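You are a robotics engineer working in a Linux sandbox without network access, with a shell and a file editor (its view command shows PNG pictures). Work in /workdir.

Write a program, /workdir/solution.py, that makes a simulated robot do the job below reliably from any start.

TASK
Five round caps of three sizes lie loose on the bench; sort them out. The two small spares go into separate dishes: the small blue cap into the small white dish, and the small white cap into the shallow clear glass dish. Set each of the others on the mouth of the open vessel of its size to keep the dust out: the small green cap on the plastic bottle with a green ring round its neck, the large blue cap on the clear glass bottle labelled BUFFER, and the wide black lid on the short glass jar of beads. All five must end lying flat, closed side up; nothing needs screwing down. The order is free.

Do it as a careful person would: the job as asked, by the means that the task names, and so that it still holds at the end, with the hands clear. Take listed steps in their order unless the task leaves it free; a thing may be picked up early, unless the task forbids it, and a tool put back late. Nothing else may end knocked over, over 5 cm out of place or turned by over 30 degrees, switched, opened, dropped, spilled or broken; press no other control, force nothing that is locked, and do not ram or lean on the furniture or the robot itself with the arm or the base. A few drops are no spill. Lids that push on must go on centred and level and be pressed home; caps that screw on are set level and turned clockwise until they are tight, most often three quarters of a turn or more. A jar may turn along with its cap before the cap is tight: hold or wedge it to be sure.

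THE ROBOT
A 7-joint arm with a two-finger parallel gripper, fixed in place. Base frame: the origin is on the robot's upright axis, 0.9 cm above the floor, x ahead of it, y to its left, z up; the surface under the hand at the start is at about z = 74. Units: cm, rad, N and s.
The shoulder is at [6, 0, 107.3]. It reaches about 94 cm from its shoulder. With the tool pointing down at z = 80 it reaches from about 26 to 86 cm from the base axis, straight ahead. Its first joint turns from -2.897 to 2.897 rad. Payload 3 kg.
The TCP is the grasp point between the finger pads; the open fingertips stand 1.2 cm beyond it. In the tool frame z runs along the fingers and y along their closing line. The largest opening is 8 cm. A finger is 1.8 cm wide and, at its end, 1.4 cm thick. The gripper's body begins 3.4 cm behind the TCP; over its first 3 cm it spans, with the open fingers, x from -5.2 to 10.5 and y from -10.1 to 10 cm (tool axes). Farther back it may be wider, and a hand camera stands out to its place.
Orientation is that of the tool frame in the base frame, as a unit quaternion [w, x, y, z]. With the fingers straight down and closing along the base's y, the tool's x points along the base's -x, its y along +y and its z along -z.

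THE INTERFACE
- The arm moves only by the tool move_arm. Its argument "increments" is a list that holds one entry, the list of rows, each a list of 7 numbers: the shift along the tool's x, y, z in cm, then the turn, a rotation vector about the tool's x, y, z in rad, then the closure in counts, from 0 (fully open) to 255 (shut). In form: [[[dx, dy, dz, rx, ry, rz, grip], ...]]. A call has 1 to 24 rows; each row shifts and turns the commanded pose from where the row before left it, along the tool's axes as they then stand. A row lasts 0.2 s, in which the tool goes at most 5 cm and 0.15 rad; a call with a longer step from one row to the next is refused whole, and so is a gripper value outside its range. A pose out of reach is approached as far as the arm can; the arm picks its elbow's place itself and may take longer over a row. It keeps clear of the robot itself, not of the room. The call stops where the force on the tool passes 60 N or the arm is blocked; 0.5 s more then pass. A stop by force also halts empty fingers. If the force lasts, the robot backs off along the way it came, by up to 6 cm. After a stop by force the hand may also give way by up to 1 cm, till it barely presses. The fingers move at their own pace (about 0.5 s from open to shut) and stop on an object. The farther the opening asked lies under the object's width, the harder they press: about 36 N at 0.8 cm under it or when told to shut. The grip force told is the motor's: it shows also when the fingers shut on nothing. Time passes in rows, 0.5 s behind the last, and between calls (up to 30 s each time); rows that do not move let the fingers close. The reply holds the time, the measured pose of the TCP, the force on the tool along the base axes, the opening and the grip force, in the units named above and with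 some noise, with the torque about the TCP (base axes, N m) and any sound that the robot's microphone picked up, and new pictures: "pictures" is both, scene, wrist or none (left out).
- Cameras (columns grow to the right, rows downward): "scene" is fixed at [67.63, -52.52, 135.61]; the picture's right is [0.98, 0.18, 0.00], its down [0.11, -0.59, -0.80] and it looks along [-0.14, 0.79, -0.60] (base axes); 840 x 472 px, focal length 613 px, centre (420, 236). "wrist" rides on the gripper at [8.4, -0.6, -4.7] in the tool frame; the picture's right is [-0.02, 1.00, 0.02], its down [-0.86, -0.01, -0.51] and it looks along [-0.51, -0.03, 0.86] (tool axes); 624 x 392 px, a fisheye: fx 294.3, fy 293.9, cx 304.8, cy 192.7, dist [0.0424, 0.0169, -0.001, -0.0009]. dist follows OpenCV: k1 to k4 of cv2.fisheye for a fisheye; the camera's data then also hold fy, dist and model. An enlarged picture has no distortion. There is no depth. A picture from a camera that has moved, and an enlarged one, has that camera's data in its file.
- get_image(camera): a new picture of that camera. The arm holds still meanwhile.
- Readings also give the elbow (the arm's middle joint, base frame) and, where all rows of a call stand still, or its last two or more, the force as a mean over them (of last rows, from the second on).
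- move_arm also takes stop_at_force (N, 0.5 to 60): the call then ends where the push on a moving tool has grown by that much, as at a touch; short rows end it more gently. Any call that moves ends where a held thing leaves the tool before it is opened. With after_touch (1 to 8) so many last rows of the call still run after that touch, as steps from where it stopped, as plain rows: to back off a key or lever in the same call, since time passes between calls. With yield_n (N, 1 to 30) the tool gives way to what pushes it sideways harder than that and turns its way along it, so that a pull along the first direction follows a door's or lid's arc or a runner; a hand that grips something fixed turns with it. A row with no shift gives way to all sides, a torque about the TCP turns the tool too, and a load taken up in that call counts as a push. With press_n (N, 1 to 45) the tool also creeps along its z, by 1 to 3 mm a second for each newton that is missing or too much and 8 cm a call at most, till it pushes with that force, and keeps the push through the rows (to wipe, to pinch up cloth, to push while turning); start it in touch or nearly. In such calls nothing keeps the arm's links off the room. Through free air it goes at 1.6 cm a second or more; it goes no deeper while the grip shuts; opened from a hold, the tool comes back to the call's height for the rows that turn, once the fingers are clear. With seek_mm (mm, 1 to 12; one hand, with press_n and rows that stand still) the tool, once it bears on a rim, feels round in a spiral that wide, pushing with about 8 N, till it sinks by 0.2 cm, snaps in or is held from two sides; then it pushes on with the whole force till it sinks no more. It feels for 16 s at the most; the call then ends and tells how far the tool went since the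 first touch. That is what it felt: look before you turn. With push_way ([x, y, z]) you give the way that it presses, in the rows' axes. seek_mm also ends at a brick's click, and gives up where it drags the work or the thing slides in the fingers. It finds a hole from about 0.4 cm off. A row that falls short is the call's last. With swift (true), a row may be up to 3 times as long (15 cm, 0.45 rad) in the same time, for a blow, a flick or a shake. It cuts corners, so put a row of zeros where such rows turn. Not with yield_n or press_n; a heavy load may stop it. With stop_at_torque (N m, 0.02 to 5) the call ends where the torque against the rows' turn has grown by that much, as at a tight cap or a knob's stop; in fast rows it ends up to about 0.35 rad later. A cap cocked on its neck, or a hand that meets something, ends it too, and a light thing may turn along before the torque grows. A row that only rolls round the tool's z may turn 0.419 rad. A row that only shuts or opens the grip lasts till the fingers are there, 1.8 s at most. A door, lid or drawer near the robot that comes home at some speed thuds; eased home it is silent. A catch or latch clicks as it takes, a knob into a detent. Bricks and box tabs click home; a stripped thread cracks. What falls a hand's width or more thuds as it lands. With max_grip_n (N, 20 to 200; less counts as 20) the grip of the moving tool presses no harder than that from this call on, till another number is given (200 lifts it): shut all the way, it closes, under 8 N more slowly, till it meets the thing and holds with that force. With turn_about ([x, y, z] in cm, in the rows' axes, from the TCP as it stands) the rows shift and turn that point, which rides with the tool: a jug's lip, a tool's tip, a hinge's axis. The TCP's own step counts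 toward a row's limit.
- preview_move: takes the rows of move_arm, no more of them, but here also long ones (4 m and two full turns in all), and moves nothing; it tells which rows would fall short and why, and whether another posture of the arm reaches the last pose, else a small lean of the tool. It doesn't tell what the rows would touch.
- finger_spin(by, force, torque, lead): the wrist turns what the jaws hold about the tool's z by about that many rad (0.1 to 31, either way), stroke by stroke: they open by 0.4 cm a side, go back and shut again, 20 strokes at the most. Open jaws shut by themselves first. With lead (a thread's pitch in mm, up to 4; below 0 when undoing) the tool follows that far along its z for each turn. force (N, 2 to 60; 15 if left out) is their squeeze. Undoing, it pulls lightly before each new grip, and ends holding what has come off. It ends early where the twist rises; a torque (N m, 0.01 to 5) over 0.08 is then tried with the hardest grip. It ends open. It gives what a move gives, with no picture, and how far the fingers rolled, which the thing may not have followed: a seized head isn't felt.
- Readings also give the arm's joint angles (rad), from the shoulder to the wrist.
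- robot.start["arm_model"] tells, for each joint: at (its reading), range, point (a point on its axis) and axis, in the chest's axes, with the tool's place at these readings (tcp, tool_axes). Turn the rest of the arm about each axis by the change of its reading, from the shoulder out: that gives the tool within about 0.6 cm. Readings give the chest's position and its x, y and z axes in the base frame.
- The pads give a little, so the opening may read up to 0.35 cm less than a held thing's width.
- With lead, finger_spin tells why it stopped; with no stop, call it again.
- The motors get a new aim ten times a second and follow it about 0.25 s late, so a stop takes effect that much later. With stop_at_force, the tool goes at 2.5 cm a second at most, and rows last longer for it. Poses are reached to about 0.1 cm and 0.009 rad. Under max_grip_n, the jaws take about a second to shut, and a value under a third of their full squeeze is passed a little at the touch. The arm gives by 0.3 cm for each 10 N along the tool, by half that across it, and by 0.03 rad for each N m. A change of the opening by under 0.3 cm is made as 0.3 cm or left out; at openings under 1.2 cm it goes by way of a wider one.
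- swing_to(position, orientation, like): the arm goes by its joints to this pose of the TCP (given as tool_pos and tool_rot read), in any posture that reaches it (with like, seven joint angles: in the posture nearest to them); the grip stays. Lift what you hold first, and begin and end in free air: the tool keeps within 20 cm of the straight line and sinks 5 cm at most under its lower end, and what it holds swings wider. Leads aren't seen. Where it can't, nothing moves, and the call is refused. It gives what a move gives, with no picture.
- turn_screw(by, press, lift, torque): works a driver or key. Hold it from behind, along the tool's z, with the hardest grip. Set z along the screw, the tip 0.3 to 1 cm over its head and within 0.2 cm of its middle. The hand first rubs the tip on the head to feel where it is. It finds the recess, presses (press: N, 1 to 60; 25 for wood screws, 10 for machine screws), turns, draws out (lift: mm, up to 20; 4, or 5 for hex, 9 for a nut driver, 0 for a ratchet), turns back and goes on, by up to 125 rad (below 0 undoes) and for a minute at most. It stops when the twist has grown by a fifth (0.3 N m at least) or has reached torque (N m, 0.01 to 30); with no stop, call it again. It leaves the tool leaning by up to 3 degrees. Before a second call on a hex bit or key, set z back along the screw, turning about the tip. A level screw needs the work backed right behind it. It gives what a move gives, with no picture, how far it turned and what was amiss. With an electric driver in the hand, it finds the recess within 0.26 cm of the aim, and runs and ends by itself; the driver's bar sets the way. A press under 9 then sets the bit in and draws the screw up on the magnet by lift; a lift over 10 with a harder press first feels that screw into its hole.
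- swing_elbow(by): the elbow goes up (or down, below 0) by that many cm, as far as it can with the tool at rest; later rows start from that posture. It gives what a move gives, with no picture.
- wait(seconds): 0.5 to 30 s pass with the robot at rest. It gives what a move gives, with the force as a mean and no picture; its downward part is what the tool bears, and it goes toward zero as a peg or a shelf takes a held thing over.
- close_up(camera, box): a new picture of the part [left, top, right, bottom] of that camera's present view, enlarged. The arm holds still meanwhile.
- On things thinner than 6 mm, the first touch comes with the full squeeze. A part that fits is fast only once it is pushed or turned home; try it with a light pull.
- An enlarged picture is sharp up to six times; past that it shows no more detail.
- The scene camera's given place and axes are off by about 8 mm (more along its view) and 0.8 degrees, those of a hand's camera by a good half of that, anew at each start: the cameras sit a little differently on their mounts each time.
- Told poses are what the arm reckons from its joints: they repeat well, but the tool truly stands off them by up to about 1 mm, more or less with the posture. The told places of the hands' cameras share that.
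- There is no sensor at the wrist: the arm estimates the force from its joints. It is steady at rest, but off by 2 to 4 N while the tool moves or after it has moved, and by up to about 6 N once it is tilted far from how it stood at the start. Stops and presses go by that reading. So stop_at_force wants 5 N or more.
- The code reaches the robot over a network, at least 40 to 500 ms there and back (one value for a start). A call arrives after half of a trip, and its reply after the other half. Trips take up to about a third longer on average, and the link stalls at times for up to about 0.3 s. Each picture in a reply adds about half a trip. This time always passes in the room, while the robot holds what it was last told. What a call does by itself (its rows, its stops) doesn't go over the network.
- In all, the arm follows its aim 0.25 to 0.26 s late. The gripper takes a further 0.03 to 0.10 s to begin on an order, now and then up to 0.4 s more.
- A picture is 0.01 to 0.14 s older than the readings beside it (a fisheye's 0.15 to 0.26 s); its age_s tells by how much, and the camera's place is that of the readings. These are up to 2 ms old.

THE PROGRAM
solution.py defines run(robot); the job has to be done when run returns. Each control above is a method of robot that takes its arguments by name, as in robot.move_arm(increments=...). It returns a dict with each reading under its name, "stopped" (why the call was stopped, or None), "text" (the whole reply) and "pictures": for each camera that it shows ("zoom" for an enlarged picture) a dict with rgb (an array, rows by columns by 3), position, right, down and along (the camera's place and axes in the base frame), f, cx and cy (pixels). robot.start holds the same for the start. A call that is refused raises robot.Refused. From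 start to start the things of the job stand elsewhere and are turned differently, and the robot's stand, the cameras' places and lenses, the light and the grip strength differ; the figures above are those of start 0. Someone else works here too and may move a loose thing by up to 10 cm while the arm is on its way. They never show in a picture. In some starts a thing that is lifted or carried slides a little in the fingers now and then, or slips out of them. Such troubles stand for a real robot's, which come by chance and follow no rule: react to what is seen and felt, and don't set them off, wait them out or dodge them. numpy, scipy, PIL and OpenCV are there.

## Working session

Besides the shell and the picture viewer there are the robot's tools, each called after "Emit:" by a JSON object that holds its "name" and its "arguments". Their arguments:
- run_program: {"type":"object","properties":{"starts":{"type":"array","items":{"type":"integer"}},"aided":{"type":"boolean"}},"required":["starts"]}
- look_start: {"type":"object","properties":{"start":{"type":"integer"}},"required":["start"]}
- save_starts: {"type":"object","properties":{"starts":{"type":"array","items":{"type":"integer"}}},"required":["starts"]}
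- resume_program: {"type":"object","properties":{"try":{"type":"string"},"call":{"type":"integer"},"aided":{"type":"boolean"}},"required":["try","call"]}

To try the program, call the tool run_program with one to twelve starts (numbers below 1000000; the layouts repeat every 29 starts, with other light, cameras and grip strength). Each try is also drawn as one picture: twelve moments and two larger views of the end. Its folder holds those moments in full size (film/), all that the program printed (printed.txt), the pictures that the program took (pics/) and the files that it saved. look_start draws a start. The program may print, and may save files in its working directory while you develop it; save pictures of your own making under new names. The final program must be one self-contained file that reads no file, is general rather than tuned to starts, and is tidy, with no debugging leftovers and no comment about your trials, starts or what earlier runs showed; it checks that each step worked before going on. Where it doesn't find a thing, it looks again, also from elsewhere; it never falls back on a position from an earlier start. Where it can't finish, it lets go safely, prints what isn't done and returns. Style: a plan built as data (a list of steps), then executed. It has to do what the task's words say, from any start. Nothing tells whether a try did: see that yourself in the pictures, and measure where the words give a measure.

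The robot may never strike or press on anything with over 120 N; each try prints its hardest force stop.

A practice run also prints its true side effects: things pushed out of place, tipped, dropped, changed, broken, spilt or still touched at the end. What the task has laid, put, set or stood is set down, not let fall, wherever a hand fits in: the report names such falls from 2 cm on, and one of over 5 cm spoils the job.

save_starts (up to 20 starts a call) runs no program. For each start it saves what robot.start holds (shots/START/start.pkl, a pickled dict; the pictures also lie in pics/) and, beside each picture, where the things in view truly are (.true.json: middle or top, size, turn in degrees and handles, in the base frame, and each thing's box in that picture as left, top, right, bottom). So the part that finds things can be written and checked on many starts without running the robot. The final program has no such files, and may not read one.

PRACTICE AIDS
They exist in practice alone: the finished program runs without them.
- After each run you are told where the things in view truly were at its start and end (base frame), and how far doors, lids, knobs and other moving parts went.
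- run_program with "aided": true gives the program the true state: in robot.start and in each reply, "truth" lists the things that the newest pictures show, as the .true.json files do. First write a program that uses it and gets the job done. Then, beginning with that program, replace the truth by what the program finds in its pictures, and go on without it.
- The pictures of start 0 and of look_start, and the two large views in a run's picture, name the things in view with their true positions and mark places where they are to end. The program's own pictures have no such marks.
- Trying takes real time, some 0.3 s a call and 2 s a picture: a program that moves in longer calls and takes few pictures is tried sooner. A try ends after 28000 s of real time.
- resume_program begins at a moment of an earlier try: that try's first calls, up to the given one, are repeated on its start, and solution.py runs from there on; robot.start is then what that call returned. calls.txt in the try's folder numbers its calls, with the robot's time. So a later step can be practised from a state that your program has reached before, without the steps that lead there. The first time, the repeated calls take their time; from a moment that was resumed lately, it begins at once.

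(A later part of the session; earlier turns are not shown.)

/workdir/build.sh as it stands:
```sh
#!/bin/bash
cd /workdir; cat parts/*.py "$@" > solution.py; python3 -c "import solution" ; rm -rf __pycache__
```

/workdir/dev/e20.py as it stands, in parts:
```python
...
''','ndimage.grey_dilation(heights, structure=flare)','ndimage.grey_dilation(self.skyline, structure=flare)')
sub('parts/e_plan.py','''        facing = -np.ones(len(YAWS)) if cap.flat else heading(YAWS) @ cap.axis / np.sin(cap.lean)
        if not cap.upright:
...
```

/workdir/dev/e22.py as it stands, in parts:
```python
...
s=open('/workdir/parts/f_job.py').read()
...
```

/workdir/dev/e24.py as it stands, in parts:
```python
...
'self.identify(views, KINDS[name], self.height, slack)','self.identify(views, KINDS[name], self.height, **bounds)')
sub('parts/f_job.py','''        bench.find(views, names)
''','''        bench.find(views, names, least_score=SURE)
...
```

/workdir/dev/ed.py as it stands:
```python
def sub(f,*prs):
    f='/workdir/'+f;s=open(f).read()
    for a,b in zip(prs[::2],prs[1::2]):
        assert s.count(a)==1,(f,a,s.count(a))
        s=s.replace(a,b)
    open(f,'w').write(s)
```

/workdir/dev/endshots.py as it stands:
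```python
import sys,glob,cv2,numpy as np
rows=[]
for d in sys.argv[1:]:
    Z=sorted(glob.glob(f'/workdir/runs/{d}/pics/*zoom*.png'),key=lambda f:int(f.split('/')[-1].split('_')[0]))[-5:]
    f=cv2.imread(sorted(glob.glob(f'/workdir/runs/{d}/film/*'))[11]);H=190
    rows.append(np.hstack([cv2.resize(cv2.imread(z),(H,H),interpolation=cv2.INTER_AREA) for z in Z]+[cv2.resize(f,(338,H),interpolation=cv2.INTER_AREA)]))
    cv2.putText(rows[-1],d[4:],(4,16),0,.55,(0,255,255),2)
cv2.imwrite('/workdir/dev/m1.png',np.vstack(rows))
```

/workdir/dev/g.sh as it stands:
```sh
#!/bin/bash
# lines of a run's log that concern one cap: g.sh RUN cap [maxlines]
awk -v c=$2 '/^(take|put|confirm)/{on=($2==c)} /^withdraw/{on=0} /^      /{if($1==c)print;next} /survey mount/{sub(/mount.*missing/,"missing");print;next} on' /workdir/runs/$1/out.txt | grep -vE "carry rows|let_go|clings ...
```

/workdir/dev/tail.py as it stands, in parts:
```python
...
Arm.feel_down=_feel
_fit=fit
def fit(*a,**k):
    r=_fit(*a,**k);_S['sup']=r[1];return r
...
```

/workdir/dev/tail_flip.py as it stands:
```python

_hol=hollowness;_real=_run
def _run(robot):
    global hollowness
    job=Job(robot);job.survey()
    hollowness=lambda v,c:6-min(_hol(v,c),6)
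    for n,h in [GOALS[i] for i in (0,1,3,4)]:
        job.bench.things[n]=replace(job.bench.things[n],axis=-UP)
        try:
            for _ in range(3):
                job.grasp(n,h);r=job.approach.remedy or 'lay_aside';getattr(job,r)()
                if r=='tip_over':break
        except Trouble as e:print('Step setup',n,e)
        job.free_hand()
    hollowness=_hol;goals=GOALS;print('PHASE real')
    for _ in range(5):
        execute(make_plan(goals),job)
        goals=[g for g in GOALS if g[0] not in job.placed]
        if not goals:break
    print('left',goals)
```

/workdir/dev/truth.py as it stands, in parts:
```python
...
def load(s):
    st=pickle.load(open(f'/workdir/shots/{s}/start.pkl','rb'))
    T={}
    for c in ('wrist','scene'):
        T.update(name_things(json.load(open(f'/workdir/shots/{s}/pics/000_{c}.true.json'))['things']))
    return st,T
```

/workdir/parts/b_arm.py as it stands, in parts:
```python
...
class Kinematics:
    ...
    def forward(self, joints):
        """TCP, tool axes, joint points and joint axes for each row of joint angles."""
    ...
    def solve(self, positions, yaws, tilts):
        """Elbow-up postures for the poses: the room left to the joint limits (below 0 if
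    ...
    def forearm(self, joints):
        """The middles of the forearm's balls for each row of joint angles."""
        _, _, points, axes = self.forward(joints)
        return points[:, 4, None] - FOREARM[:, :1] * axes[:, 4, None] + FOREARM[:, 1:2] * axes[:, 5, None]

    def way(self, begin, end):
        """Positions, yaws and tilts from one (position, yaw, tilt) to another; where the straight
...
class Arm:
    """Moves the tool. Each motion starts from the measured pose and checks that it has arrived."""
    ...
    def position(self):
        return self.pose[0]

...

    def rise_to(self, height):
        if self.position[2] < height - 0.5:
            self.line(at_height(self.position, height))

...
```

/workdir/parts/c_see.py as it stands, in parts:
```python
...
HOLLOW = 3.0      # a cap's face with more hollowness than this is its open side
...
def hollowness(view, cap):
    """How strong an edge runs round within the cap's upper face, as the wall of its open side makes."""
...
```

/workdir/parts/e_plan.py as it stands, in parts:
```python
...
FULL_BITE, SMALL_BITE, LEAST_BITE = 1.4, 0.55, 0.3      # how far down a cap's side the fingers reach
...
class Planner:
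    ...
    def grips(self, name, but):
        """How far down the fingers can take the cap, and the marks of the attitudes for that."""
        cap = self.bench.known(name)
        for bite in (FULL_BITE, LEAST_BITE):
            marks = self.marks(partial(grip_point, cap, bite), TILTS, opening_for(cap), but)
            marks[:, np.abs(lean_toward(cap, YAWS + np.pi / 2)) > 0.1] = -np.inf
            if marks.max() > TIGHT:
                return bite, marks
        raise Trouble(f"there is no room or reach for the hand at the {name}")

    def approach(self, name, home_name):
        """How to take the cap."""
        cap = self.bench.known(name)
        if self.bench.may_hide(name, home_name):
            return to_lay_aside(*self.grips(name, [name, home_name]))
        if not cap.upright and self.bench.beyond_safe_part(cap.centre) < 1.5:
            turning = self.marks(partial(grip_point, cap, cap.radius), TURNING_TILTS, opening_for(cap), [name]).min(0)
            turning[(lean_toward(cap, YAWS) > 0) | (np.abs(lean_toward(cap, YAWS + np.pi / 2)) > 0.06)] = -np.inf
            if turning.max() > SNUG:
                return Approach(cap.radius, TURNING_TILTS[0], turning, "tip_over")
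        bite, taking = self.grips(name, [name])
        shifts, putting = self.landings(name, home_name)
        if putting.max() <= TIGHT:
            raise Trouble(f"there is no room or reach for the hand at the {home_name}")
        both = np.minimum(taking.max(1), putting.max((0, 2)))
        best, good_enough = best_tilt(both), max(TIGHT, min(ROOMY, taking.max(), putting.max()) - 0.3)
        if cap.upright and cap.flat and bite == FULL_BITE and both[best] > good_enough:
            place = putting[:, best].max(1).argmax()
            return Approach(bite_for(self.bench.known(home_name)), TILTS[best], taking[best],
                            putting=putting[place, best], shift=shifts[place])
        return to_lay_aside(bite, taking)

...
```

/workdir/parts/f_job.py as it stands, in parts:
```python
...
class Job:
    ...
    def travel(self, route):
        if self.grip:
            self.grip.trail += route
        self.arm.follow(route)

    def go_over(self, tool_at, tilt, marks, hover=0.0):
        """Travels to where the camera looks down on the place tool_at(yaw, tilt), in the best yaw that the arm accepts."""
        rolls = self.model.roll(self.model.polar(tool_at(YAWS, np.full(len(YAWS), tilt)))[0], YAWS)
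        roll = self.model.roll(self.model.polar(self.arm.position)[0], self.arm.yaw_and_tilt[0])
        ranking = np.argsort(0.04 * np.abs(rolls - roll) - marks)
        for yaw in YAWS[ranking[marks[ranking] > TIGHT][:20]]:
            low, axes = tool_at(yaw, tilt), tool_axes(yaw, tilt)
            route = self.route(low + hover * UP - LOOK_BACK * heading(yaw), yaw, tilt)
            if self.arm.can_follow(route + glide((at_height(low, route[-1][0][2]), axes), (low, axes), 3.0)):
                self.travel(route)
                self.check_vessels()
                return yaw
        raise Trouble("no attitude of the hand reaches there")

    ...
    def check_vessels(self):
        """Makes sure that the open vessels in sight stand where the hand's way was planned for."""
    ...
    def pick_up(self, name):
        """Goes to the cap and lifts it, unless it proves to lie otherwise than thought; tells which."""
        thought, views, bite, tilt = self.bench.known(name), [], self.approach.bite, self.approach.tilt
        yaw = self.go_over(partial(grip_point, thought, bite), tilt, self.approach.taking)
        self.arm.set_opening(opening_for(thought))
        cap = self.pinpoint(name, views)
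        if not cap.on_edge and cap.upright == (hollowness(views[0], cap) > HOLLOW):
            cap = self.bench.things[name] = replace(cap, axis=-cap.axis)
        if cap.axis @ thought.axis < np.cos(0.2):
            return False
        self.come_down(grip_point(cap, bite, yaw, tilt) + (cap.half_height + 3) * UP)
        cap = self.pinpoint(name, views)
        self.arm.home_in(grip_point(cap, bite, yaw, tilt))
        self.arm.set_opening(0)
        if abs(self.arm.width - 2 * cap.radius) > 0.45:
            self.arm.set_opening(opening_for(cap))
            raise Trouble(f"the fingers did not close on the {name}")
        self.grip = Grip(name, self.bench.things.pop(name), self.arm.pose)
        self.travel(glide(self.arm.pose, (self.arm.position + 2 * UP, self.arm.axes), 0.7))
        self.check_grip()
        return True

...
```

```bash
cd /workdir && cp solution.py dev/old/solution_v7.py && python3 - <<'E'
import sys;sys.path.insert(0,'dev')
from ed import sub
sub('parts/b_arm.py','''    def rise_to(self, height):''','''    def raise_elbow(self):
        """Brings the elbow up to where the planning takes it to be, if it has sunk on the way."""
        _, joints = self.model.solve(self.position[None], *np.reshape(self.yaw_and_tilt, (2, 1)))
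        _, _, points, _ = self.model.forward(joints)
        lack = points[0, 3, 2] - self.reply["elbow"][2]
        if lack > 5:
            self.reply = self.robot.swing_elbow(by=float(lack))

    def rise_to(self, height):''')
sub('parts/f_job.py','''                self.travel(route)
                self.check_vessels()''','''                self.travel(route)
                self.arm.raise_elbow()
                self.check_vessels()''')
sub('dev/tail.py','''_fit=fit
''','''_re=Arm.raise_elbow
def _raise(s):
    _,j=s.model.solve(s.position[None],*np.reshape(s.yaw_and_tilt,(2,1)));p=s.model.forward(j)[2][0,3];e=np.array(s.reply['elbow']);q=np.array(s.reply['joint angles']);x=s.position
    d=np.abs(s.model.forearm(j)[0]-s.model.forearm(q[None])[0]).max(1)
    _re(s);print('   elbow lack %.1f forearm off %.1f %.1f'%(p[2]-e[2],d[:5].max(),d.max()),*(('RAISED',p,e,s.reply['elbow'],s.position-x,s.reply['stopped'],np.array(s.reply['joint angles']),j[0]) if p[2]-e[2]>5 else ()))
Arm.raise_elbow=_raise
_fit=fit
''')
E
./build.sh dev/tail.py dev/tail_flip.py
```

```text
(no output)
```

Emit:
{"name": "run_program", "arguments": {"starts": [5022,5020], "aided": true}}

```text
start 5022: the program ran to its end; ended at 2579 s after 1659 calls; force stops 0; side effects: none; picture: runs/037_start5022/film.png
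truly, at the start (base frame, cm): bottle cap middle [66.0, 2.2, 85.2], turned -95.0 degrees; weighing dish middle [79.0, 12.4, 85.6], turned 29.0 degrees; bottle cap middle [33.9, 30.4, 85.2], turned -49.0 degrees; petri dish middle [9.0, 56.8, 85.1], turned 156.0 degrees; bottle cap middle [42.2, 34.4, 85.2], turned -85.0 degrees; sample bottle middle [61.2, 57.0, 92.7], turned -173.0 degrees; cap middle [46.1, 18.7, 85.7], turned -88.0 degrees; lab bottle middle [50.8, 36.4, 91.5], turned 56.0 degrees; jar lid middle [61.3, 19.7, 85.2], turned 7.0 degrees; bead jar middle [71.0, 22.1, 89.3], turned 41.0 degrees
truly, at the end (base frame, cm): bottle cap middle [79.0, 12.4, 85.6], turned 31.0 degrees; weighing dish middle [79.0, 12.4, 85.6], turned 29.0 degrees; bottle cap middle [8.9, 56.8, 85.6], turned 173.0 degrees; petri dish middle [9.0, 56.8, 85.1], turned 156.0 degrees; bottle cap middle [61.2, 56.8, 100.8], turned -89.0 degrees; sample bottle middle [61.2, 56.8, 92.7], turned -173.0 degrees; cap middle [50.8, 36.5, 98.4], turned -24.0 degrees; lab bottle middle [50.8, 36.5, 91.5], turned 56.0 degrees; jar lid middle [70.9, 22.1, 94.1], turned -2.0 degrees; bead jar middle [70.9, 22.1, 89.3], turned 41.0 degrees; conical flask middle [84.6, 24.6, 92.5], turned -15.0 degrees; lab beaker middle [73.5, 36.8, 89.2], turned 9.0 degrees
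truly, parts that move: stirrer plate heat dial turns from 270 (shut) to 0 (open) degrees: 270 at the start, 270 to 270 on the way, 270 at the end; stirrer plate stir dial turns from 0 (shut) to 180 (open) degrees: 0 at the start, 0 to 0 on the way, 0 at the end; lab balance tare button slides from 0 (shut) to 2 (open) mm: -0 at the start, -0 to -0 on the way, -0 at the end; lab balance side door slides from 0 (shut) to 114 (open) mm: 0 at the start, 0 to 0 on the way, 0 at the end
Step 'take small white cap' failed: the small white cap is no longer where it was seen
Step 'take large blue cap' failed: the fingers did not close on the large blue cap
Step 'take large blue cap' failed: it is not clear how the large blue cap lies
left []

start 5020: the program ran to its end; ended at 1479 s after 1075 calls; force stops 0; side effects: none; picture: runs/037_start5020/film.png
truly, at the start (base frame, cm): bottle cap middle [47.7, 34.9, 75.4], turned -96.0 degrees; weighing dish middle [62.9, 32.5, 75.8], turned 124.0 degrees; bottle cap middle [25.8, 61.4, 75.4], turned -48.0 degrees; petri dish middle [22.5, 72.3, 75.4], turned 170.0 degrees; bottle cap middle [31.8, 55.2, 75.4], turned -11.0 degrees; sample bottle middle [38.9, 71.6, 82.1], turned -3.0 degrees; cap middle [36.6, 46.1, 75.9], turned 4.0 degrees; lab bottle middle [47.5, 58.5, 81.1], turned -144.0 degrees; jar lid middle [49.4, 47.6, 75.4], turned -53.0 degrees; bead jar middle [56.9, 41.6, 79.1], turned 155.0 degrees
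truly, at the end (base frame, cm): bottle cap middle [62.9, 32.5, 75.8], turned -32.0 degrees; weighing dish middle [62.9, 32.5, 75.8], turned 124.0 degrees; bottle cap middle [22.7, 72.1, 75.8], turned 160.0 degrees; petri dish middle [22.5, 72.3, 75.4], turned 169.0 degrees; bottle cap middle [39.0, 71.6, 89.4], turned -150.0 degrees; sample bottle middle [39.0, 71.6, 82.1], turned -3.0 degrees; cap middle [47.5, 58.5, 87.2], turned -67.0 degrees; lab bottle middle [47.5, 58.5, 81.1], turned -144.0 degrees; jar lid middle [57.0, 41.6, 83.3], turned -67.0 degrees; bead jar middle [57.0, 41.6, 79.1], turned 155.0 degrees; conical flask middle [65.8, 54.2, 81.0], turned 13.0 degrees
truly, parts that move: top bench drawer slides from 0 (shut) to 445 (open) mm: 0 at the start, 0 to 0 on the way, 0 at the end; stirrer plate stir dial turns from 0 (shut) to 180 (open) degrees: 0 at the start, 0 to 0 on the way, 0 at the end; stirrer plate heat dial turns from 270 (shut) to 0 (open) degrees: 270 at the start, 270 to 270 on the way, 270 at the end; left glassware cupboard door turns from 0 (shut) to 108 (open) degrees: 0 at the start, 0 to 0 on the way, 0 at the end; second bench drawer slides from 0 (shut) to 445 (open) mm: 0 at the start, 0 to 0 on the way, 0 at the end; third bench drawer slides from 0 (shut) to 445 (open) mm: 0 at the start, 0 to 0 on the way, 0 at the end
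Step 'take small white cap' failed: the small white cap is no longer where it was seen
left []
```

```bash
cd /workdir && for r in 037_start5022 037_start5020; do grep elbow runs/$r/out.txt | grep -v RAISED | awk '{printf "%s/%s/%s ", $3,$6,$7}'; echo; grep RAISED runs/$r/out.txt | cut -c1-260; done; dev/g.sh 037_start5022 large 90
```

```text
0.0/0.1/0.2 3.8/3.7/15.1 2.3/2.8/9.5 1.2/3.3/7.9 3.1/4.5/13.3 0.2/0.8/3.5 0.1/0.6/2.3 0.0/0.2/1.2 4.4/5.6/16.3 1.3/4.2/9.4 1.0/3.4/7.0 0.6/2.1/5.5 0.3/0.9/3.8 -0.0/0.2/0.6 0.4/1.3/5.1 0.7/1.6/6.2 -0.0/0.6/1.1 0.7/2.5/5.7 1.2/3.9/7.7 -0.0/0.1/0.1 0.3/0.6/2.7 1.1/1.3/6.3 2.4/3.1/9.9 1.9/2.5/7.7 1.3/2.0/8.6 0.1/0.5/1.6 1.9/2.9/10.7 3.5/5.9/15.1 3.6/5.0/14.1 1.4/4.4/9.6 0.9/1.2/6.1 3.2/6.1/14.1 0.9/1.3/6.4 1.3/2.3/9.1 0.6/1.1/5.4 0.7/1.1/5.2 1.3/4.0/9.0 0.3/1.9/3.3 
   elbow lack 5.0 forearm off 3.5 14.8 RAISED [ 34.93  -0.3  122.43] [ 35.31  10.19 117.4 ] [35.08, 5.19, 121.2] [ 0.03 -0.14 -0.01] None [-2.83 -0.9   2.65  1.17  0.74  1.32  1.07] [-0.02  0.83  0.05  1.21  0.33  1.19  1.23]
   elbow lack 7.4 forearm off 2.8 17.9 RAISED [  5.38  -0.8  139.94] [ 14.9  -18.7  132.49] [7.2, -5.09, 139.5] [ 0.14  0.06 -0.02] None [-2.25  0.32  2.62  2.52 -1.44  0.85 -1.2 ] [ 0.39 -0.28 -0.06  2.53 -1.35  0.72 -1.22]
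0.0/0.1/0.2 -0.0/0.6/1.4 0.1/0.5/1.1 0.0/0.6/1.3 0.1/0.5/1.0 0.1/0.6/1.2 0.2/0.9/4.7 0.6/1.3/6.0 2.7/4.2/12.6 1.8/2.8/7.7 1.8/2.7/7.7 1.8/2.9/7.8 1.6/2.6/7.3 1.7/2.9/7.8 0.0/0.6/1.3 0.1/0.5/1.2 0.4/1.3/4.0 -0.0/0.1/0.3 -0.0/0.1/0.2 0.0/0.3/1.3 0.5/1.7/5.6 1.1/1.9/8.1 2.4/2.6/11.7 4.0/4.6/14.8 3.6/3.1/11.8 4.8/5.4/16.3 4.8/4.4/14.7 2.3/3.5/10.9 3.7/3.2/12.7 1.5/4.5/8.9 
   elbow lack 6.8 forearm off 5.3 15.9 RAISED [ 16.95  21.19 129.61] [  4.09  28.7  122.8 ] [12.0, 23.78, 128.79] [ 0.05 -0.02  0.01] None [-1.67 -0.62  2.67  1.52  0.58  1.31  0.78] [1.08 0.56 0.04 1.54 0.3  1.22 0.93]
   elbow lack 6.0 forearm off 4.7 16.9 RAISED [  9.13  22.95 130.32] [ -5.01  25.6  124.29] [6.5, 23.39, 130.11] [ 0.11 -0.01  0.08] None [-1.49 -0.55  2.85  1.6  -0.18  1.16 -1.09] [ 1.45  0.53 -0.04  1.6  -0.33  1.18 -1.  ]
 survey missing []
 large [46.05 18.66 85.75] s=1.110 lean=0.0 err [-0.05 -0.04] z 0.05 tilt 0
 survey missing []
 large [45.21 18.9 86.89] s=1.116 lean=90.0 err [-0.09 -0.1 ] z -0.01 tilt 90
 survey missing ['small white cap']
 large [45.21 18.9 86.89] s=1.117 lean=89.9 err [-0.09 -0.1 ] z -0.01 tilt 90
take large buffer | t=1305 call 819 pic 189
 approach bite 1.40 tilt 20 mark 1.51 lay_aside shift None
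 elbow lack 1.2 forearm off 3.9 7.7
 pinpoint large [45.24 18.84 86.9 ] s=1.121 lean=89.9 err [-0.06 -0.16] z -0.00 tilt 90 sup [0.96] pic 190 hollow 0.73
 pinpoint large [45.25 18.84 86.93] s=1.121 lean=89.9 err [-0.05 -0.16] z 0.03 tilt 90 sup [0.99 1. ] pic 191 hollow 0.55
 TRUTH MOVED large [45.3, 18.9, 86.8] [44.8, 18.2, 86.8] 90
Step 'take large blue cap' failed: the fingers did not close on the large blue cap
 survey missing []
 large [44.35 17.65 86.84] s=1.119 lean=89.7 err [-0.05 -0.05] z -0.06 tilt 90
 survey missing []
 large [44.36 17.61 86.82] s=1.119 lean=90.0 err [-0.04 -0.09] z -0.08 tilt 90
take large buffer | t=2086 call 1354 pic 315
 approach bite 1.40 tilt 20 mark 1.54 lay_aside shift None
 elbow lack 3.5 forearm off 5.9 15.1
 pinpoint large [44.31 17.67 86.82] s=1.124 lean=89.9 err [-0.09 -0.03] z -0.08 tilt 90 sup [0.92] pic 316 hollow 0.78
 pinpoint large [44.31 17.62 86.82] s=1.125 lean=89.4 err [-0.09 -0.08] z -0.08 tilt 90 sup [0.93 0.93] pic 317 hollow 0.63
 check_grip large [44.2 17.56 88.74] s=1.125 lean=89.6 err [-0.1 -0.04] z -0.06 tilt 90 local [-0.51 -0.09 2.1 ] w 4.5 sup 0.92 pic 318
lay_aside | t=2119 call 1372 pic 319
 elbow lack 3.6 forearm off 5.0 14.1
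 check_grip large [60.86 6.46 88.35] s=1.125 lean=89.5 err [-0.04 -0.04] z 0.05 tilt 90 local [-0.5 -0.08 2.08] w 4.5 sup 0.94 pic 320
 STOP stopped in row 12: force [61.08, 6.4, 88.98] [1.1, 0.9, 0.1] 4.5
 feel True 1.04
 approach bite 2.47 tilt 53 mark 1.61 tip_over shift None
 elbow lack 7.4 forearm off 2.8 17.9 RAISED [ 5.38 -0.8 139.94] [ 14.9 -18.7 132.49] [7.2, -5.09, 139.5] [ 0.14 0.06 -0.02] None [-2.25 0.32
 pinpoint large [60.45 6.19 86.84] s=1.124 lean=89.6 err [-0.15 -0.01] z -0.06 tilt 90 sup [0.93] pic 323 hollow 1.28
 pinpoint large [60.46 6.15 86.68] s=1.129 lean=89.7 err [-0.14 -0.05] z -0.22 tilt 90 sup [0.97 0.97] pic 324 hollow 0.61
 check_grip large [60.48 6.11 88.7 ] s=1.129 lean=89.7 err [-0.12 -0.09] z -0.20 tilt 90 local [-0.1 -0. 0.64] w 4.93 sup 0.95 pic 325
tip_over | t=2179 call 1406 pic 326
 STOP stopped in row 4: force [60.22, 6.33, 86.3] [1.0, 0.4, 0.2] 4.91
 feel True 3.46
 approach bite 1.40 tilt 20 mark 1.64 None shift [0. 0. 0.]
 elbow lack 1.4 forearm off 4.4 9.6
 pinpoint large [59.78 6.58 85.73] s=1.120 lean=0.0 err [-0.12 -0.02] z 0.03 tilt 180 sup [0.99] pic 328 hollow 7.45
 approach bite 2.46 tilt 53 mark 1.61 tip_over shift None
 elbow lack 0.9 forearm off 1.2 6.1
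 pinpoint large [59.82 6.55 85.7 ] s=1.086 lean=0.0 err [-0.08 -0.05] z 0.00 tilt 180 sup [0.65] pic 330 hollow 2.48
 approach bite 1.40 tilt 20 mark 1.64 None shift [0. 0. 0.]
 elbow lack 3.2 forearm off 6.1 14.1
 pinpoint large [59.79 6.59 85.73] s=1.121 lean=0.0 err [-0.11 -0.01] z 0.03 tilt 180 sup [0.99] pic 332 hollow 7.19
 approach bite 2.47 tilt 53 mark 1.61 tip_over shift None
 elbow lack 0.9 forearm off 1.3 6.4
 pinpoint large [59.84 6.51 85.71] s=1.086 lean=0.0 err [-0.06 -0.09] z 0.01 tilt 180 sup [0.76] pic 334 hollow 2.47
Step 'take large blue cap' failed: it is not clear how the large blue cap lies
 survey missing []
 large [59.82 6.55 85.75] s=1.117 lean=0.0 err [-0.08 -0.05] z 0.05 tilt 180
take large buffer | t=2366 call 1542 pic 360
 approach bite 1.40 tilt 20 mark 1.64 None shift [0. 0. 0.]
 elbow lack 1.3 forearm off 2.3 9.1
 pinpoint large [59.86 6.53 85.75] s=1.121 lean=0.0 err [-0.04 -0.07] z 0.05 tilt 180 sup [1.] pic 361 hollow 5.88
 approach bite 2.47 tilt 53 mark 1.61 tip_over shift None
 elbow lack 0.6 forearm off 1.1 5.4
 pinpoint large [59.72 6.54 85.75] s=1.122 lean=0.0 err [-0.18 -0.06] z 0.05 tilt 180 sup [0.9] pic 363 hollow 9.45
 pinpoint large [59.81 6.5 85.71] s=1.118 lean=0.0 err [-0.09 -0.1 ] z 0.01 tilt 180 sup [0.57 0.99] pic 364 hollow 7.62
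 check_grip large [59.83 6.52 87.74] s=1.118 lean=0.1 err [-0.07 -0.08] z -0.06 tilt 180 local [-0.05 -0.01 0.51] w 4.82 sup 0.98 pic 365
tip_over | t=2418 call 1568 pic 366
 STOP stopped in row 15: force [59.57, 6.78, 87.17] [1.4, 1.9, -0.3] 4.82
 feel True 1.51
 approach bite 2.46 tilt 53 mark 1.62 tip_over shift None
 elbow lack 0.7 forearm off 1.1 5.2
 pinpoint large [59.51 6.78 86.84] s=1.134 lean=89.7 err [-0.19 -0.12] z -0.06 tilt 90 sup [0.99] pic 368 hollow 1.07
 pinpoint large [59.55 6.75 86.59] s=1.135 lean=89.9 err [-0.15 -0.15] z -0.31 tilt 90 sup [0.97 0.86] pic 369 hollow 0.72
 check_grip large [59.51 6.72 88.55] s=1.135 lean=89.7 err [-0.19 -0.08] z -0.25 tilt 90 local [-0.18 0.05 0.66] w 4.86 sup 0.95 pic 370
tip_over | t=2463 call 1593 pic 371
 STOP stopped in row 3: force [59.27, 6.97, 86.43] [-0.6, 0.0, 0.7] 4.86
 feel True 3.28
 approach bite 1.40 tilt 20 mark 1.64 None shift [0. 0. 0.]
 elbow lack 1.3 forearm off 4.0 9.0
 pinpoint large [58.86 7.34 85.73] s=1.116 lean=0.0 err [-0.14 -0.06] z 0.03 tilt 0 sup [0.99] pic 373 hollow 0.36
 pinpoint large [58.86 7.34 85.67] s=1.118 lean=0.0 err [-0.14 -0.06] z -0.03 tilt 0 sup [0.99 0.46] pic 374 hollow 0.30
 check_grip large [58.88 7.28 87.72] s=1.118 lean=0.0 err [-0.12 -0.12] z -0.08 tilt 0 local [-0.11 0.03 0.98] w 4.88 sup 1.00 pic 375
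 elbow lack 0.3 forearm off 1.9 3.3
 pinpoint buffer [50.74 36.34 98.59] s=1.118 lean=0.0 err [-0.06 -0.06] z -0.17 tilt 0 sup [0.96] pic 377
 pinpoint buffer [50.74 36.34 98.59] s=1.119 lean=0.0 err [-0.06 -0.06] z -0.18 tilt 0 sup [0.94 0.17] pic 378
 check_grip large [ 50.72 36.35 101.35] s=1.118 lean=0.0 err [ 0.02 -0.15] z -0.05 tilt 0 local [-0.14 0. 0.95] w 4.88 sup 0.93 pic 379
 STOP stopped in row 15: force [50.6, 36.34, 99.29] [1.0, 0.3, 0.1] 4.88
 feel True 1.55
 best_fit [0. 0.02 0.03] lean 0.9 sup 1.00 hollow 0.26
```

```bash
cd /workdir && python3 - <<'E'
import glob,re,numpy as np,collections
D=collections.defaultdict(list)
for f in glob.glob('runs/*/out.txt'):
    for l in open(f):
        m=re.search(r'pinpoint (\w+) .*lean=([\d.]+).* tilt (\d+) .*hollow ([\d.]+)',l)
        if m and m[3] in('0','180') and float(m[2])<10:D[m[1],m[3]].append(float(m[4]))
for k in sorted(D):print(k,len(D[k]),np.percentile(D[k],[0,5,50,95,100]).round(2))
import pickle,cv2
L=pickle.load(open('runs/037_start5022/log.pkl','rb'))
ims=[cv2.resize(cv2.imdecode(L[i]['pic']['rgb'],1)[...,::-1],(400,400)) for i in (328,330,363)]
cv2.imwrite('dev/m1.png',np.hstack(ims))
E
```

```text
('blue', '0') 112 [0.21 0.3  0.55 5.77 5.82]
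('blue', '180') 36 [ 0.    0.    9.81 13.23 13.4 ]
('green', '0') 113 [0.24 0.29 0.56 5.75 5.79]
('green', '180') 19 [ 3.77  8.18 10.8  12.89 13.03]
('large', '0') 106 [0.18 0.24 0.45 5.68 5.76]
('large', '180') 27 [ 2.47  3.5   7.62  9.34 10.89]
('lid', '0') 105 [0.33 0.41 0.75 5.62 5.7 ]
('lid', '180') 25 [ 0.    0.   11.16 14.54 14.92]
('white', '0') 96 [0.04 0.2  0.41 5.78 5.82]
('white', '180') 11 [ 4.15  5.24  7.08  9.84 10.11]
```

View /workdir/dev/m1.png

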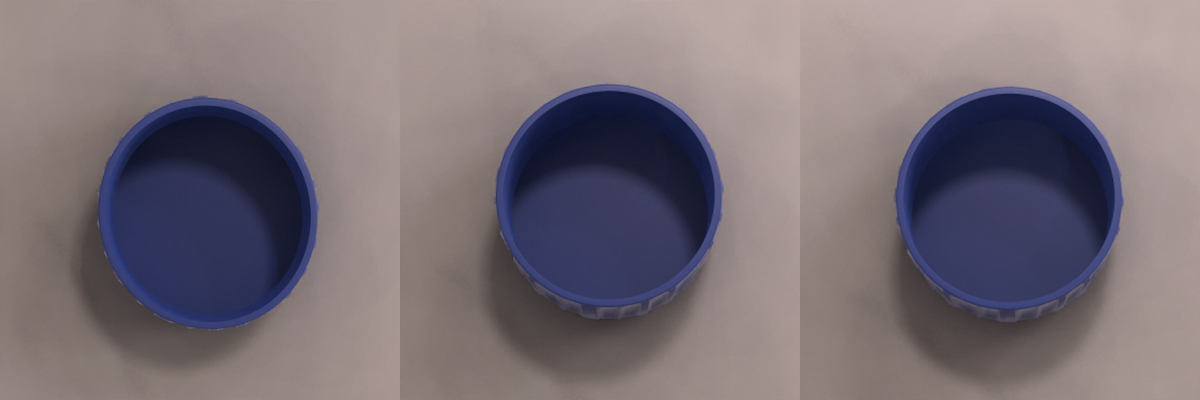

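```bash
cd /workdir && python3 - <<'E'
import glob,re,numpy as np,collections
D=collections.defaultdict(list)
for f in glob.glob('runs/*/out.txt'):
    T=open(f).read()
    if 'hollowness=lambda' in open(f.replace('out.txt','solution.py')).read():
        if 'PHASE real' not in T: continue
        T=T.split('PHASE real')[1]
    for l in T.splitlines():
        m=re.search(r'pinpoint (\w+) .*lean=([\d.]+).* tilt (\d+) sup \[([^\]]*)\].*hollow ([\d.]+)',l)
        if m and m[3] in('0','180') and float(m[2])<10 and len(m[4].split())==1:D[m[1],m[3]].append(float(m[5]))
        m=re.search(r'best_fit .* lean ([\d.]+) sup ([\d.]+) hollow ([\d.]+)',l)
        if m and float(m[2])>.68:D['conf','x'].append(float(m[3]))
for k in sorted(D):print(k,len(D[k]),np.sort(D[k])[:4],np.sort(D[k])[-5:])
E
```

```text
('blue', '0') 36 [0.24 0.25 0.25 0.28] [0.58 0.59 0.59 0.61 0.61]
('blue', '180') 13 [9.08 9.21 9.33 9.52] [ 9.96 10.03 11.12 11.16 12.19]
('conf', 'x') 415 [0.07 0.13 0.14 0.14] [1.9  2.06 2.27 2.37 2.42]
('green', '0') 34 [0.24 0.26 0.29 0.3 ] [0.54 0.55 0.56 0.59 0.75]
('green', '180') 8 [ 9.99 10.13 10.8  10.96] [10.96 11.11 11.9  12.3  12.87]
('large', '0') 38 [0.22 0.23 0.24 0.26] [0.51 0.51 0.52 0.54 0.55]
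('large', '180') 14 [2.47 2.48 5.88 7.19] [ 8.26  8.84  9.1   9.45 10.89]
('lid', '0') 37 [0.33 0.34 0.43 0.44] [0.77 0.79 0.82 1.01 1.14]
('lid', '180') 10 [6.64 8.91 9.12 9.18] [11.62 11.88 12.16 13.05 14.69]
('white', '0') 36 [0.04 0.13 0.16 0.19] [0.56 0.59 0.62 0.69 0.69]
('white', '180') 7 [4.15 7.02 7.08 7.1 ] [ 7.08  7.1   7.46  9.58 10.11]
```

```bash
cd /workdir && python3 - <<'E'
import sys;sys.path.insert(0,'dev')
from ed import sub
sub('parts/b_arm.py','if lack > 5:','if lack > 1.2:')
sub('parts/f_job.py','''        if not cap.on_edge and cap.upright == (hollowness(views[0], cap) > HOLLOW):
''','''        hollow = hollowness(views[0], cap) > (HOLLOW if cap.upright else HOLLOW / 2)
        if not cap.on_edge and cap.upright == hollow:
''')
sub('parts/e_plan.py','for bite in (FULL_BITE, LEAST_BITE):','for bite in (max(FULL_BITE, cap.half_height), LEAST_BITE):',
 'bite == FULL_BITE and','bite >= FULL_BITE and')
sub('dev/tail.py','if p[2]-e[2]>5 else','if p[2]-e[2]>1.2 else')
E
./build.sh dev/tail.py
```

```text
(no output)
```

Emit:
{"name": "run_program", "arguments": {"starts": [5029,5030,5031,5032]}}

```text
start 5029: the program ran to its end; ended at 479 s after 320 calls; force stops 0; side effects: none; picture: runs/038_start5029/film.png
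truly, at the start (base frame, cm): bottle cap middle [43.6, 28.0, 83.2], turned 8.0 degrees; weighing dish middle [68.9, 12.3, 83.6], turned -133.0 degrees; bottle cap middle [14.8, 49.0, 83.2], turned -21.0 degrees; petri dish middle [10.4, 81.6, 83.1], turned -21.0 degrees; bottle cap middle [25.0, 43.5, 83.2], turned -66.0 degrees; sample bottle middle [3.0, 63.2, 90.6], turned -102.0 degrees; cap middle [23.8, 34.9, 83.8], turned -31.0 degrees; lab bottle middle [13.5, 57.5, 89.5], turned -38.0 degrees; jar lid middle [34.4, 36.7, 83.2], turned -34.0 degrees; bead jar middle [26.3, 51.7, 87.2], turned 22.0 degrees; lab beaker middle [39.1, 56.3, 87.5], turned 89.0 degrees; lab beaker middle [49.4, 54.7, 87.5], turned -27.0 degrees
truly, at the end (base frame, cm): bottle cap middle [68.9, 11.8, 83.7], turned -18.0 degrees; weighing dish middle [68.9, 12.3, 83.6], turned -133.0 degrees; bottle cap middle [10.4, 81.7, 83.7], turned 80.0 degrees; petri dish middle [10.5, 81.7, 83.1], turned -21.0 degrees; bottle cap middle [3.1, 63.2, 98.6], turned -12.0 degrees; sample bottle middle [3.1, 63.2, 90.6], turned -102.0 degrees; cap middle [13.5, 57.4, 96.3], turned -73.0 degrees; lab bottle middle [13.5, 57.4, 89.5], turned -38.0 degrees; jar lid middle [26.4, 51.9, 92.0], turned -23.0 degrees; bead jar middle [26.4, 51.9, 87.2], turned 23.0 degrees; conical flask middle [80.1, 27.3, 90.3], turned -59.0 degrees; conical flask middle [58.5, 41.8, 90.3], turned 22.0 degrees; conical flask middle [73.1, 36.8, 90.3], turned -24.0 degrees; stirring rod middle [82.7, 13.9, 82.8], turned -36.0 degrees
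truly, parts that move: top bench drawer slides from 0 (shut) to 493 (open) mm: 0 at the start, 0 to 0 on the way, 0 at the end; stirrer plate heat dial turns from 270 (shut) to 0 (open) degrees: 270 at the start, 270 to 270 on the way, 270 at the end; stirrer plate stir dial turns from 0 (shut) to 180 (open) degrees: 0 at the start, 0 to 0 on the way, 0 at the end; lab balance tare button slides from 0 (shut) to 2 (open) mm: -0 at the start, -0 to -0 on the way, -0 at the end; burette stopcock turns from 0 (shut) to 90 (open) degrees: 0 at the start, 0 to 0 on the way, 0 at the end; dial turns from 0 (shut) to 355 (open) degrees: 0 at the start, 0 to 0 on the way, 0 at the end; lab balance side door slides from 0 (shut) to 112 (open) mm: 0 at the start, 0 to 0 on the way, 0 at the end
All five caps are sorted.

start 5030: the program ran to its end; ended at 428 s after 315 calls; force stops 0; side effects: none; picture: runs/038_start5030/film.png
truly, at the start (base frame, cm): bottle cap middle [43.5, 30.8, 76.4], turned -6.0 degrees; weighing dish middle [63.6, 12.2, 76.8], turned 165.0 degrees; bottle cap middle [23.4, 50.9, 76.4], turned -98.0 degrees; petri dish middle [10.1, 75.0, 76.3], turned 156.0 degrees; bottle cap middle [26.4, 43.7, 76.4], turned -55.0 degrees; sample bottle middle [38.5, 58.1, 83.2], turned -159.0 degrees; cap middle [37.5, 48.5, 76.9], turned -11.0 degrees; lab bottle middle [41.9, 74.8, 82.2], turned -178.0 degrees; jar lid middle [46.1, 40.9, 76.4], turned -56.0 degrees; bead jar middle [33.4, 34.3, 80.1], turned -134.0 degrees
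truly, at the end (base frame, cm): bottle cap middle [63.6, 12.2, 76.8], turned -32.0 degrees; weighing dish middle [63.6, 12.2, 76.8], turned 165.0 degrees; bottle cap middle [10.0, 75.4, 76.8], turned -80.0 degrees; petri dish middle [10.2, 75.1, 76.3], turned 156.0 degrees; bottle cap middle [38.5, 58.1, 90.6], turned -58.0 degrees; sample bottle middle [38.5, 58.1, 83.2], turned -160.0 degrees; cap middle [41.8, 74.7, 88.4], turned -5.0 degrees; lab bottle middle [41.8, 74.7, 82.2], turned -178.0 degrees; jar lid middle [33.4, 34.2, 84.5], turned -50.0 degrees; bead jar middle [33.4, 34.2, 80.1], turned -134.0 degrees
truly, parts that move: top bench drawer slides from 0 (shut) to 454 (open) mm: 0 at the start, 0 to 0 on the way, 0 at the end; stirrer plate heat dial turns from 270 (shut) to 0 (open) degrees: 270 at the start, 270 to 270 on the way, 270 at the end; stirrer plate stir dial turns from 0 (shut) to 180 (open) degrees: 0 at the start, 0 to 0 on the way, 0 at the end; lab balance tare button slides from 0 (shut) to 2 (open) mm: -0 at the start, -0 to -0 on the way, -0 at the end; dial turns from 0 (shut) to 355 (open) degrees: 0 at the start, 0 to 0 on the way, 0 at the end
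All five caps are sorted.

start 5031: the program ran to its end; ended at 468 s after 319 calls; force stops 0; side effects: none; picture: runs/038_start5031/film.png
truly, at the start (base frame, cm): bottle cap middle [61.2, 31.1, 84.5], turned -56.0 degrees; weighing dish middle [75.4, 40.5, 84.9], turned 65.0 degrees; bottle cap middle [19.8, 38.7, 84.5], turned 55.0 degrees; petri dish middle [0.0, 69.2, 84.4], turned -148.0 degrees; bottle cap middle [27.3, 42.2, 84.5], turned -55.0 degrees; sample bottle middle [21.5, 72.4, 91.9], turned -95.0 degrees; cap middle [37.4, 31.7, 85.0], turned -37.0 degrees; lab bottle middle [36.3, 47.0, 90.7], turned -37.0 degrees; jar lid middle [49.5, 38.9, 84.5], turned -17.0 degrees; bead jar middle [63.4, 38.7, 88.5], turned 151.0 degrees; lab beaker middle [35.9, 62.7, 88.7], turned 94.0 degrees
truly, at the end (base frame, cm): bottle cap middle [75.4, 40.5, 84.9], turned 157.0 degrees; weighing dish middle [75.4, 40.5, 84.9], turned 65.0 degrees; bottle cap middle [-0.2, 69.4, 84.9], turned 100.0 degrees; petri dish middle [0.0, 69.2, 84.4], turned -148.0 degrees; bottle cap middle [21.3, 72.4, 99.9], turned -51.0 degrees; sample bottle middle [21.3, 72.4, 91.9], turned -95.0 degrees; cap middle [36.4, 47.0, 97.5], turned -25.0 degrees; lab bottle middle [36.4, 47.0, 90.7], turned -37.0 degrees; jar lid middle [63.4, 38.7, 93.2], turned -26.0 degrees; bead jar middle [63.4, 38.7, 88.5], turned 150.0 degrees
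truly, parts that move: stirrer plate heat dial turns from 270 (shut) to 0 (open) degrees: 270 at the start, 270 to 270 on the way, 270 at the end; stirrer plate stir dial turns from 0 (shut) to 180 (open) degrees: 0 at the start, 0 to 0 on the way, 0 at the end; lab balance tare button slides from 0 (shut) to 2 (open) mm: -0 at the start, -0 to -0 on the way, -0 at the end; lab balance side door slides from 0 (shut) to 112 (open) mm: 0 at the start, 0 to 0 on the way, 0 at the end
All five caps are sorted.

start 5032: the program ran to its end; ended at 461 s after 325 calls; force stops 0; side effects: none; picture: runs/038_start5032/film.png
truly, at the start (base frame, cm): bottle cap middle [45.2, 35.6, 83.1], turned -97.0 degrees; weighing dish middle [65.1, 40.5, 83.5], turned -41.0 degrees; bottle cap middle [23.9, 62.7, 83.1], turned 6.0 degrees; petri dish middle [3.2, 87.6, 83.0], turned -26.0 degrees; bottle cap middle [28.4, 54.7, 83.1], turned -77.0 degrees; sample bottle middle [37.1, 86.7, 90.4], turned -64.0 degrees; cap middle [27.9, 45.7, 83.6], turned -79.0 degrees; lab bottle middle [40.0, 54.8, 89.3], turned 138.0 degrees; jar lid middle [38.8, 40.6, 83.1], turned -42.0 degrees; bead jar middle [55.6, 29.2, 87.1], turned -91.0 degrees
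truly, at the end (base frame, cm): bottle cap middle [65.1, 40.5, 83.5], turned -1.0 degrees; weighing dish middle [65.1, 40.5, 83.5], turned -41.0 degrees; bottle cap middle [3.1, 87.6, 83.5], turned 138.0 degrees; petri dish middle [3.1, 87.6, 83.0], turned -26.0 degrees; bottle cap middle [36.9, 86.6, 98.4], turned -11.0 degrees; sample bottle middle [36.9, 86.6, 90.4], turned -64.0 degrees; cap middle [40.1, 54.8, 96.0], turned -93.0 degrees; lab bottle middle [40.1, 54.8, 89.3], turned 138.0 degrees; jar lid middle [55.6, 29.2, 91.8], turned -59.0 degrees; bead jar middle [55.6, 29.2, 87.1], turned -91.0 degrees; lab beaker middle [57.6, 59.5, 87.0], turned -24.0 degrees; conical flask middle [67.6, 55.3, 90.0], turned -78.0 degrees
truly, parts that move: top bench drawer slides from 0 (shut) to 490 (open) mm: 0 at the start, 0 to 0 on the way, 0 at the end; stirrer plate stir dial turns from 0 (shut) to 180 (open) degrees: 0 at the start, 0 to 0 on the way, 0 at the end; stirrer plate heat dial turns from 270 (shut) to 0 (open) degrees: 270 at the start, 270 to 270 on the way, 270 at the end; lab balance tare button slides from 0 (shut) to 2 (open) mm: -0 at the start, -0 to -0 on the way, -0 at the end
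All five caps are sorted.
```

```bash
cd /workdir && for r in runs/038_*; do grep elbow $r/out.txt | grep -v RAISED | awk '{printf "%s/%s/%s ", $3,$6,$7}'; echo; grep RAISED $r/out.txt | cut -c1-160; done; python3 dev/endshots.py 038_start5029 038_start5030 038_start5031 038_start5032; ./build.sh; python3 -m pyflakes solution.py 2>&1 | head; python3 - <<'E'
import re,ast
s=open('/workdir/solution.py').read();t=ast.parse(s)
names=[n.name for n in ast.walk(t) if isinstance(n,(ast.FunctionDef,ast.ClassDef))]+[x.id for n in t.body if isinstance(n,ast.Assign) for x in ast.walk(n.targets[0]) if isinstance(x,ast.Name)]
print([n for n in set(names) if len(re.findall(r'\b'+n+r'\b',s))<2]); print(max(map(len,s.splitlines())), re.findall(r'.*(?:open\(|pickle|truth|print\().*',s))
E
```

```text
0.3/2.0/4.8 0.3/1.3/5.4 -0.0/0.0/0.1 -0.0/0.2/0.5 0.0/0.1/0.4 0.0/0.1/0.1 0.0/0.3/0.6 -0.0/0.1/0.1 0.1/0.6/2.2 
   elbow lack 2.8 forearm off 3.0 12.9 RAISED [ 29.02  -0.13 130.48] [ 29.    11.12 127.69] [28.9, 5.0, 129.98] [ 0.   -0.01 -0.02] None [ 0.34  0.56 -0.37  1.7
-0.0/0.3/0.7 0.6/2.1/7.1 0.0/0.3/0.5 0.1/0.1/0.3 0.1/0.8/1.9 -0.1/0.2/0.5 -0.0/0.1/0.1 0.1/0.8/2.0 -0.1/0.1/0.3 0.0/0.1/0.3 
0.0/0.1/0.1 0.3/1.8/5.0 1.2/4.5/9.1 0.0/0.8/1.5 0.1/1.5/2.4 0.1/0.3/0.7 0.0/0.6/1.1 0.3/1.2/4.0 0.9/1.8/5.9 
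   elbow lack 1.3 forearm off 2.8 8.5 RAISED [ 24.11   5.78 133.85] [ 22.19  12.9  132.6 ] [22.61, 10.71, 133.31] [-0.03  0.02  0.08] None [ 0.81  0.42 -0.59  1
0.1/0.9/2.1 0.1/1.2/1.6 -0.1/0.1/0.4 0.1/0.8/1.7 -0.0/0.1/0.1 0.3/1.6/4.7 0.2/0.9/2.6 0.0/0.3/1.4 
   elbow lack 1.3 forearm off 4.1 8.3 RAISED [  4.34  29.53 121.17] [ 10.79  29.81 119.91] [8.09, 29.71, 120.81] [ 0.08 -0.02 -0.01] None [ 1.44  0.9   0.23  1.
   elbow lack 3.3 forearm off 6.2 12.1 RAISED [ 15.27  26.26 124.37] [ 24.59  23.   121.09] [19.0, 24.88, 123.91] [ 0.01 -0.07  0.04] None [ 1.01  0.79  0.27  1
python3.13: No module named pyflakes
['run']
129 ['            print(f"Step \'{\' \'.join((action, *goal[:1]))}\' failed: {trouble}")', '            print("All five caps are sorted.")', '    print("Not done: " + "; ".join(f"the {cap} is not on or in the {home}" for cap, home in goals))']
```

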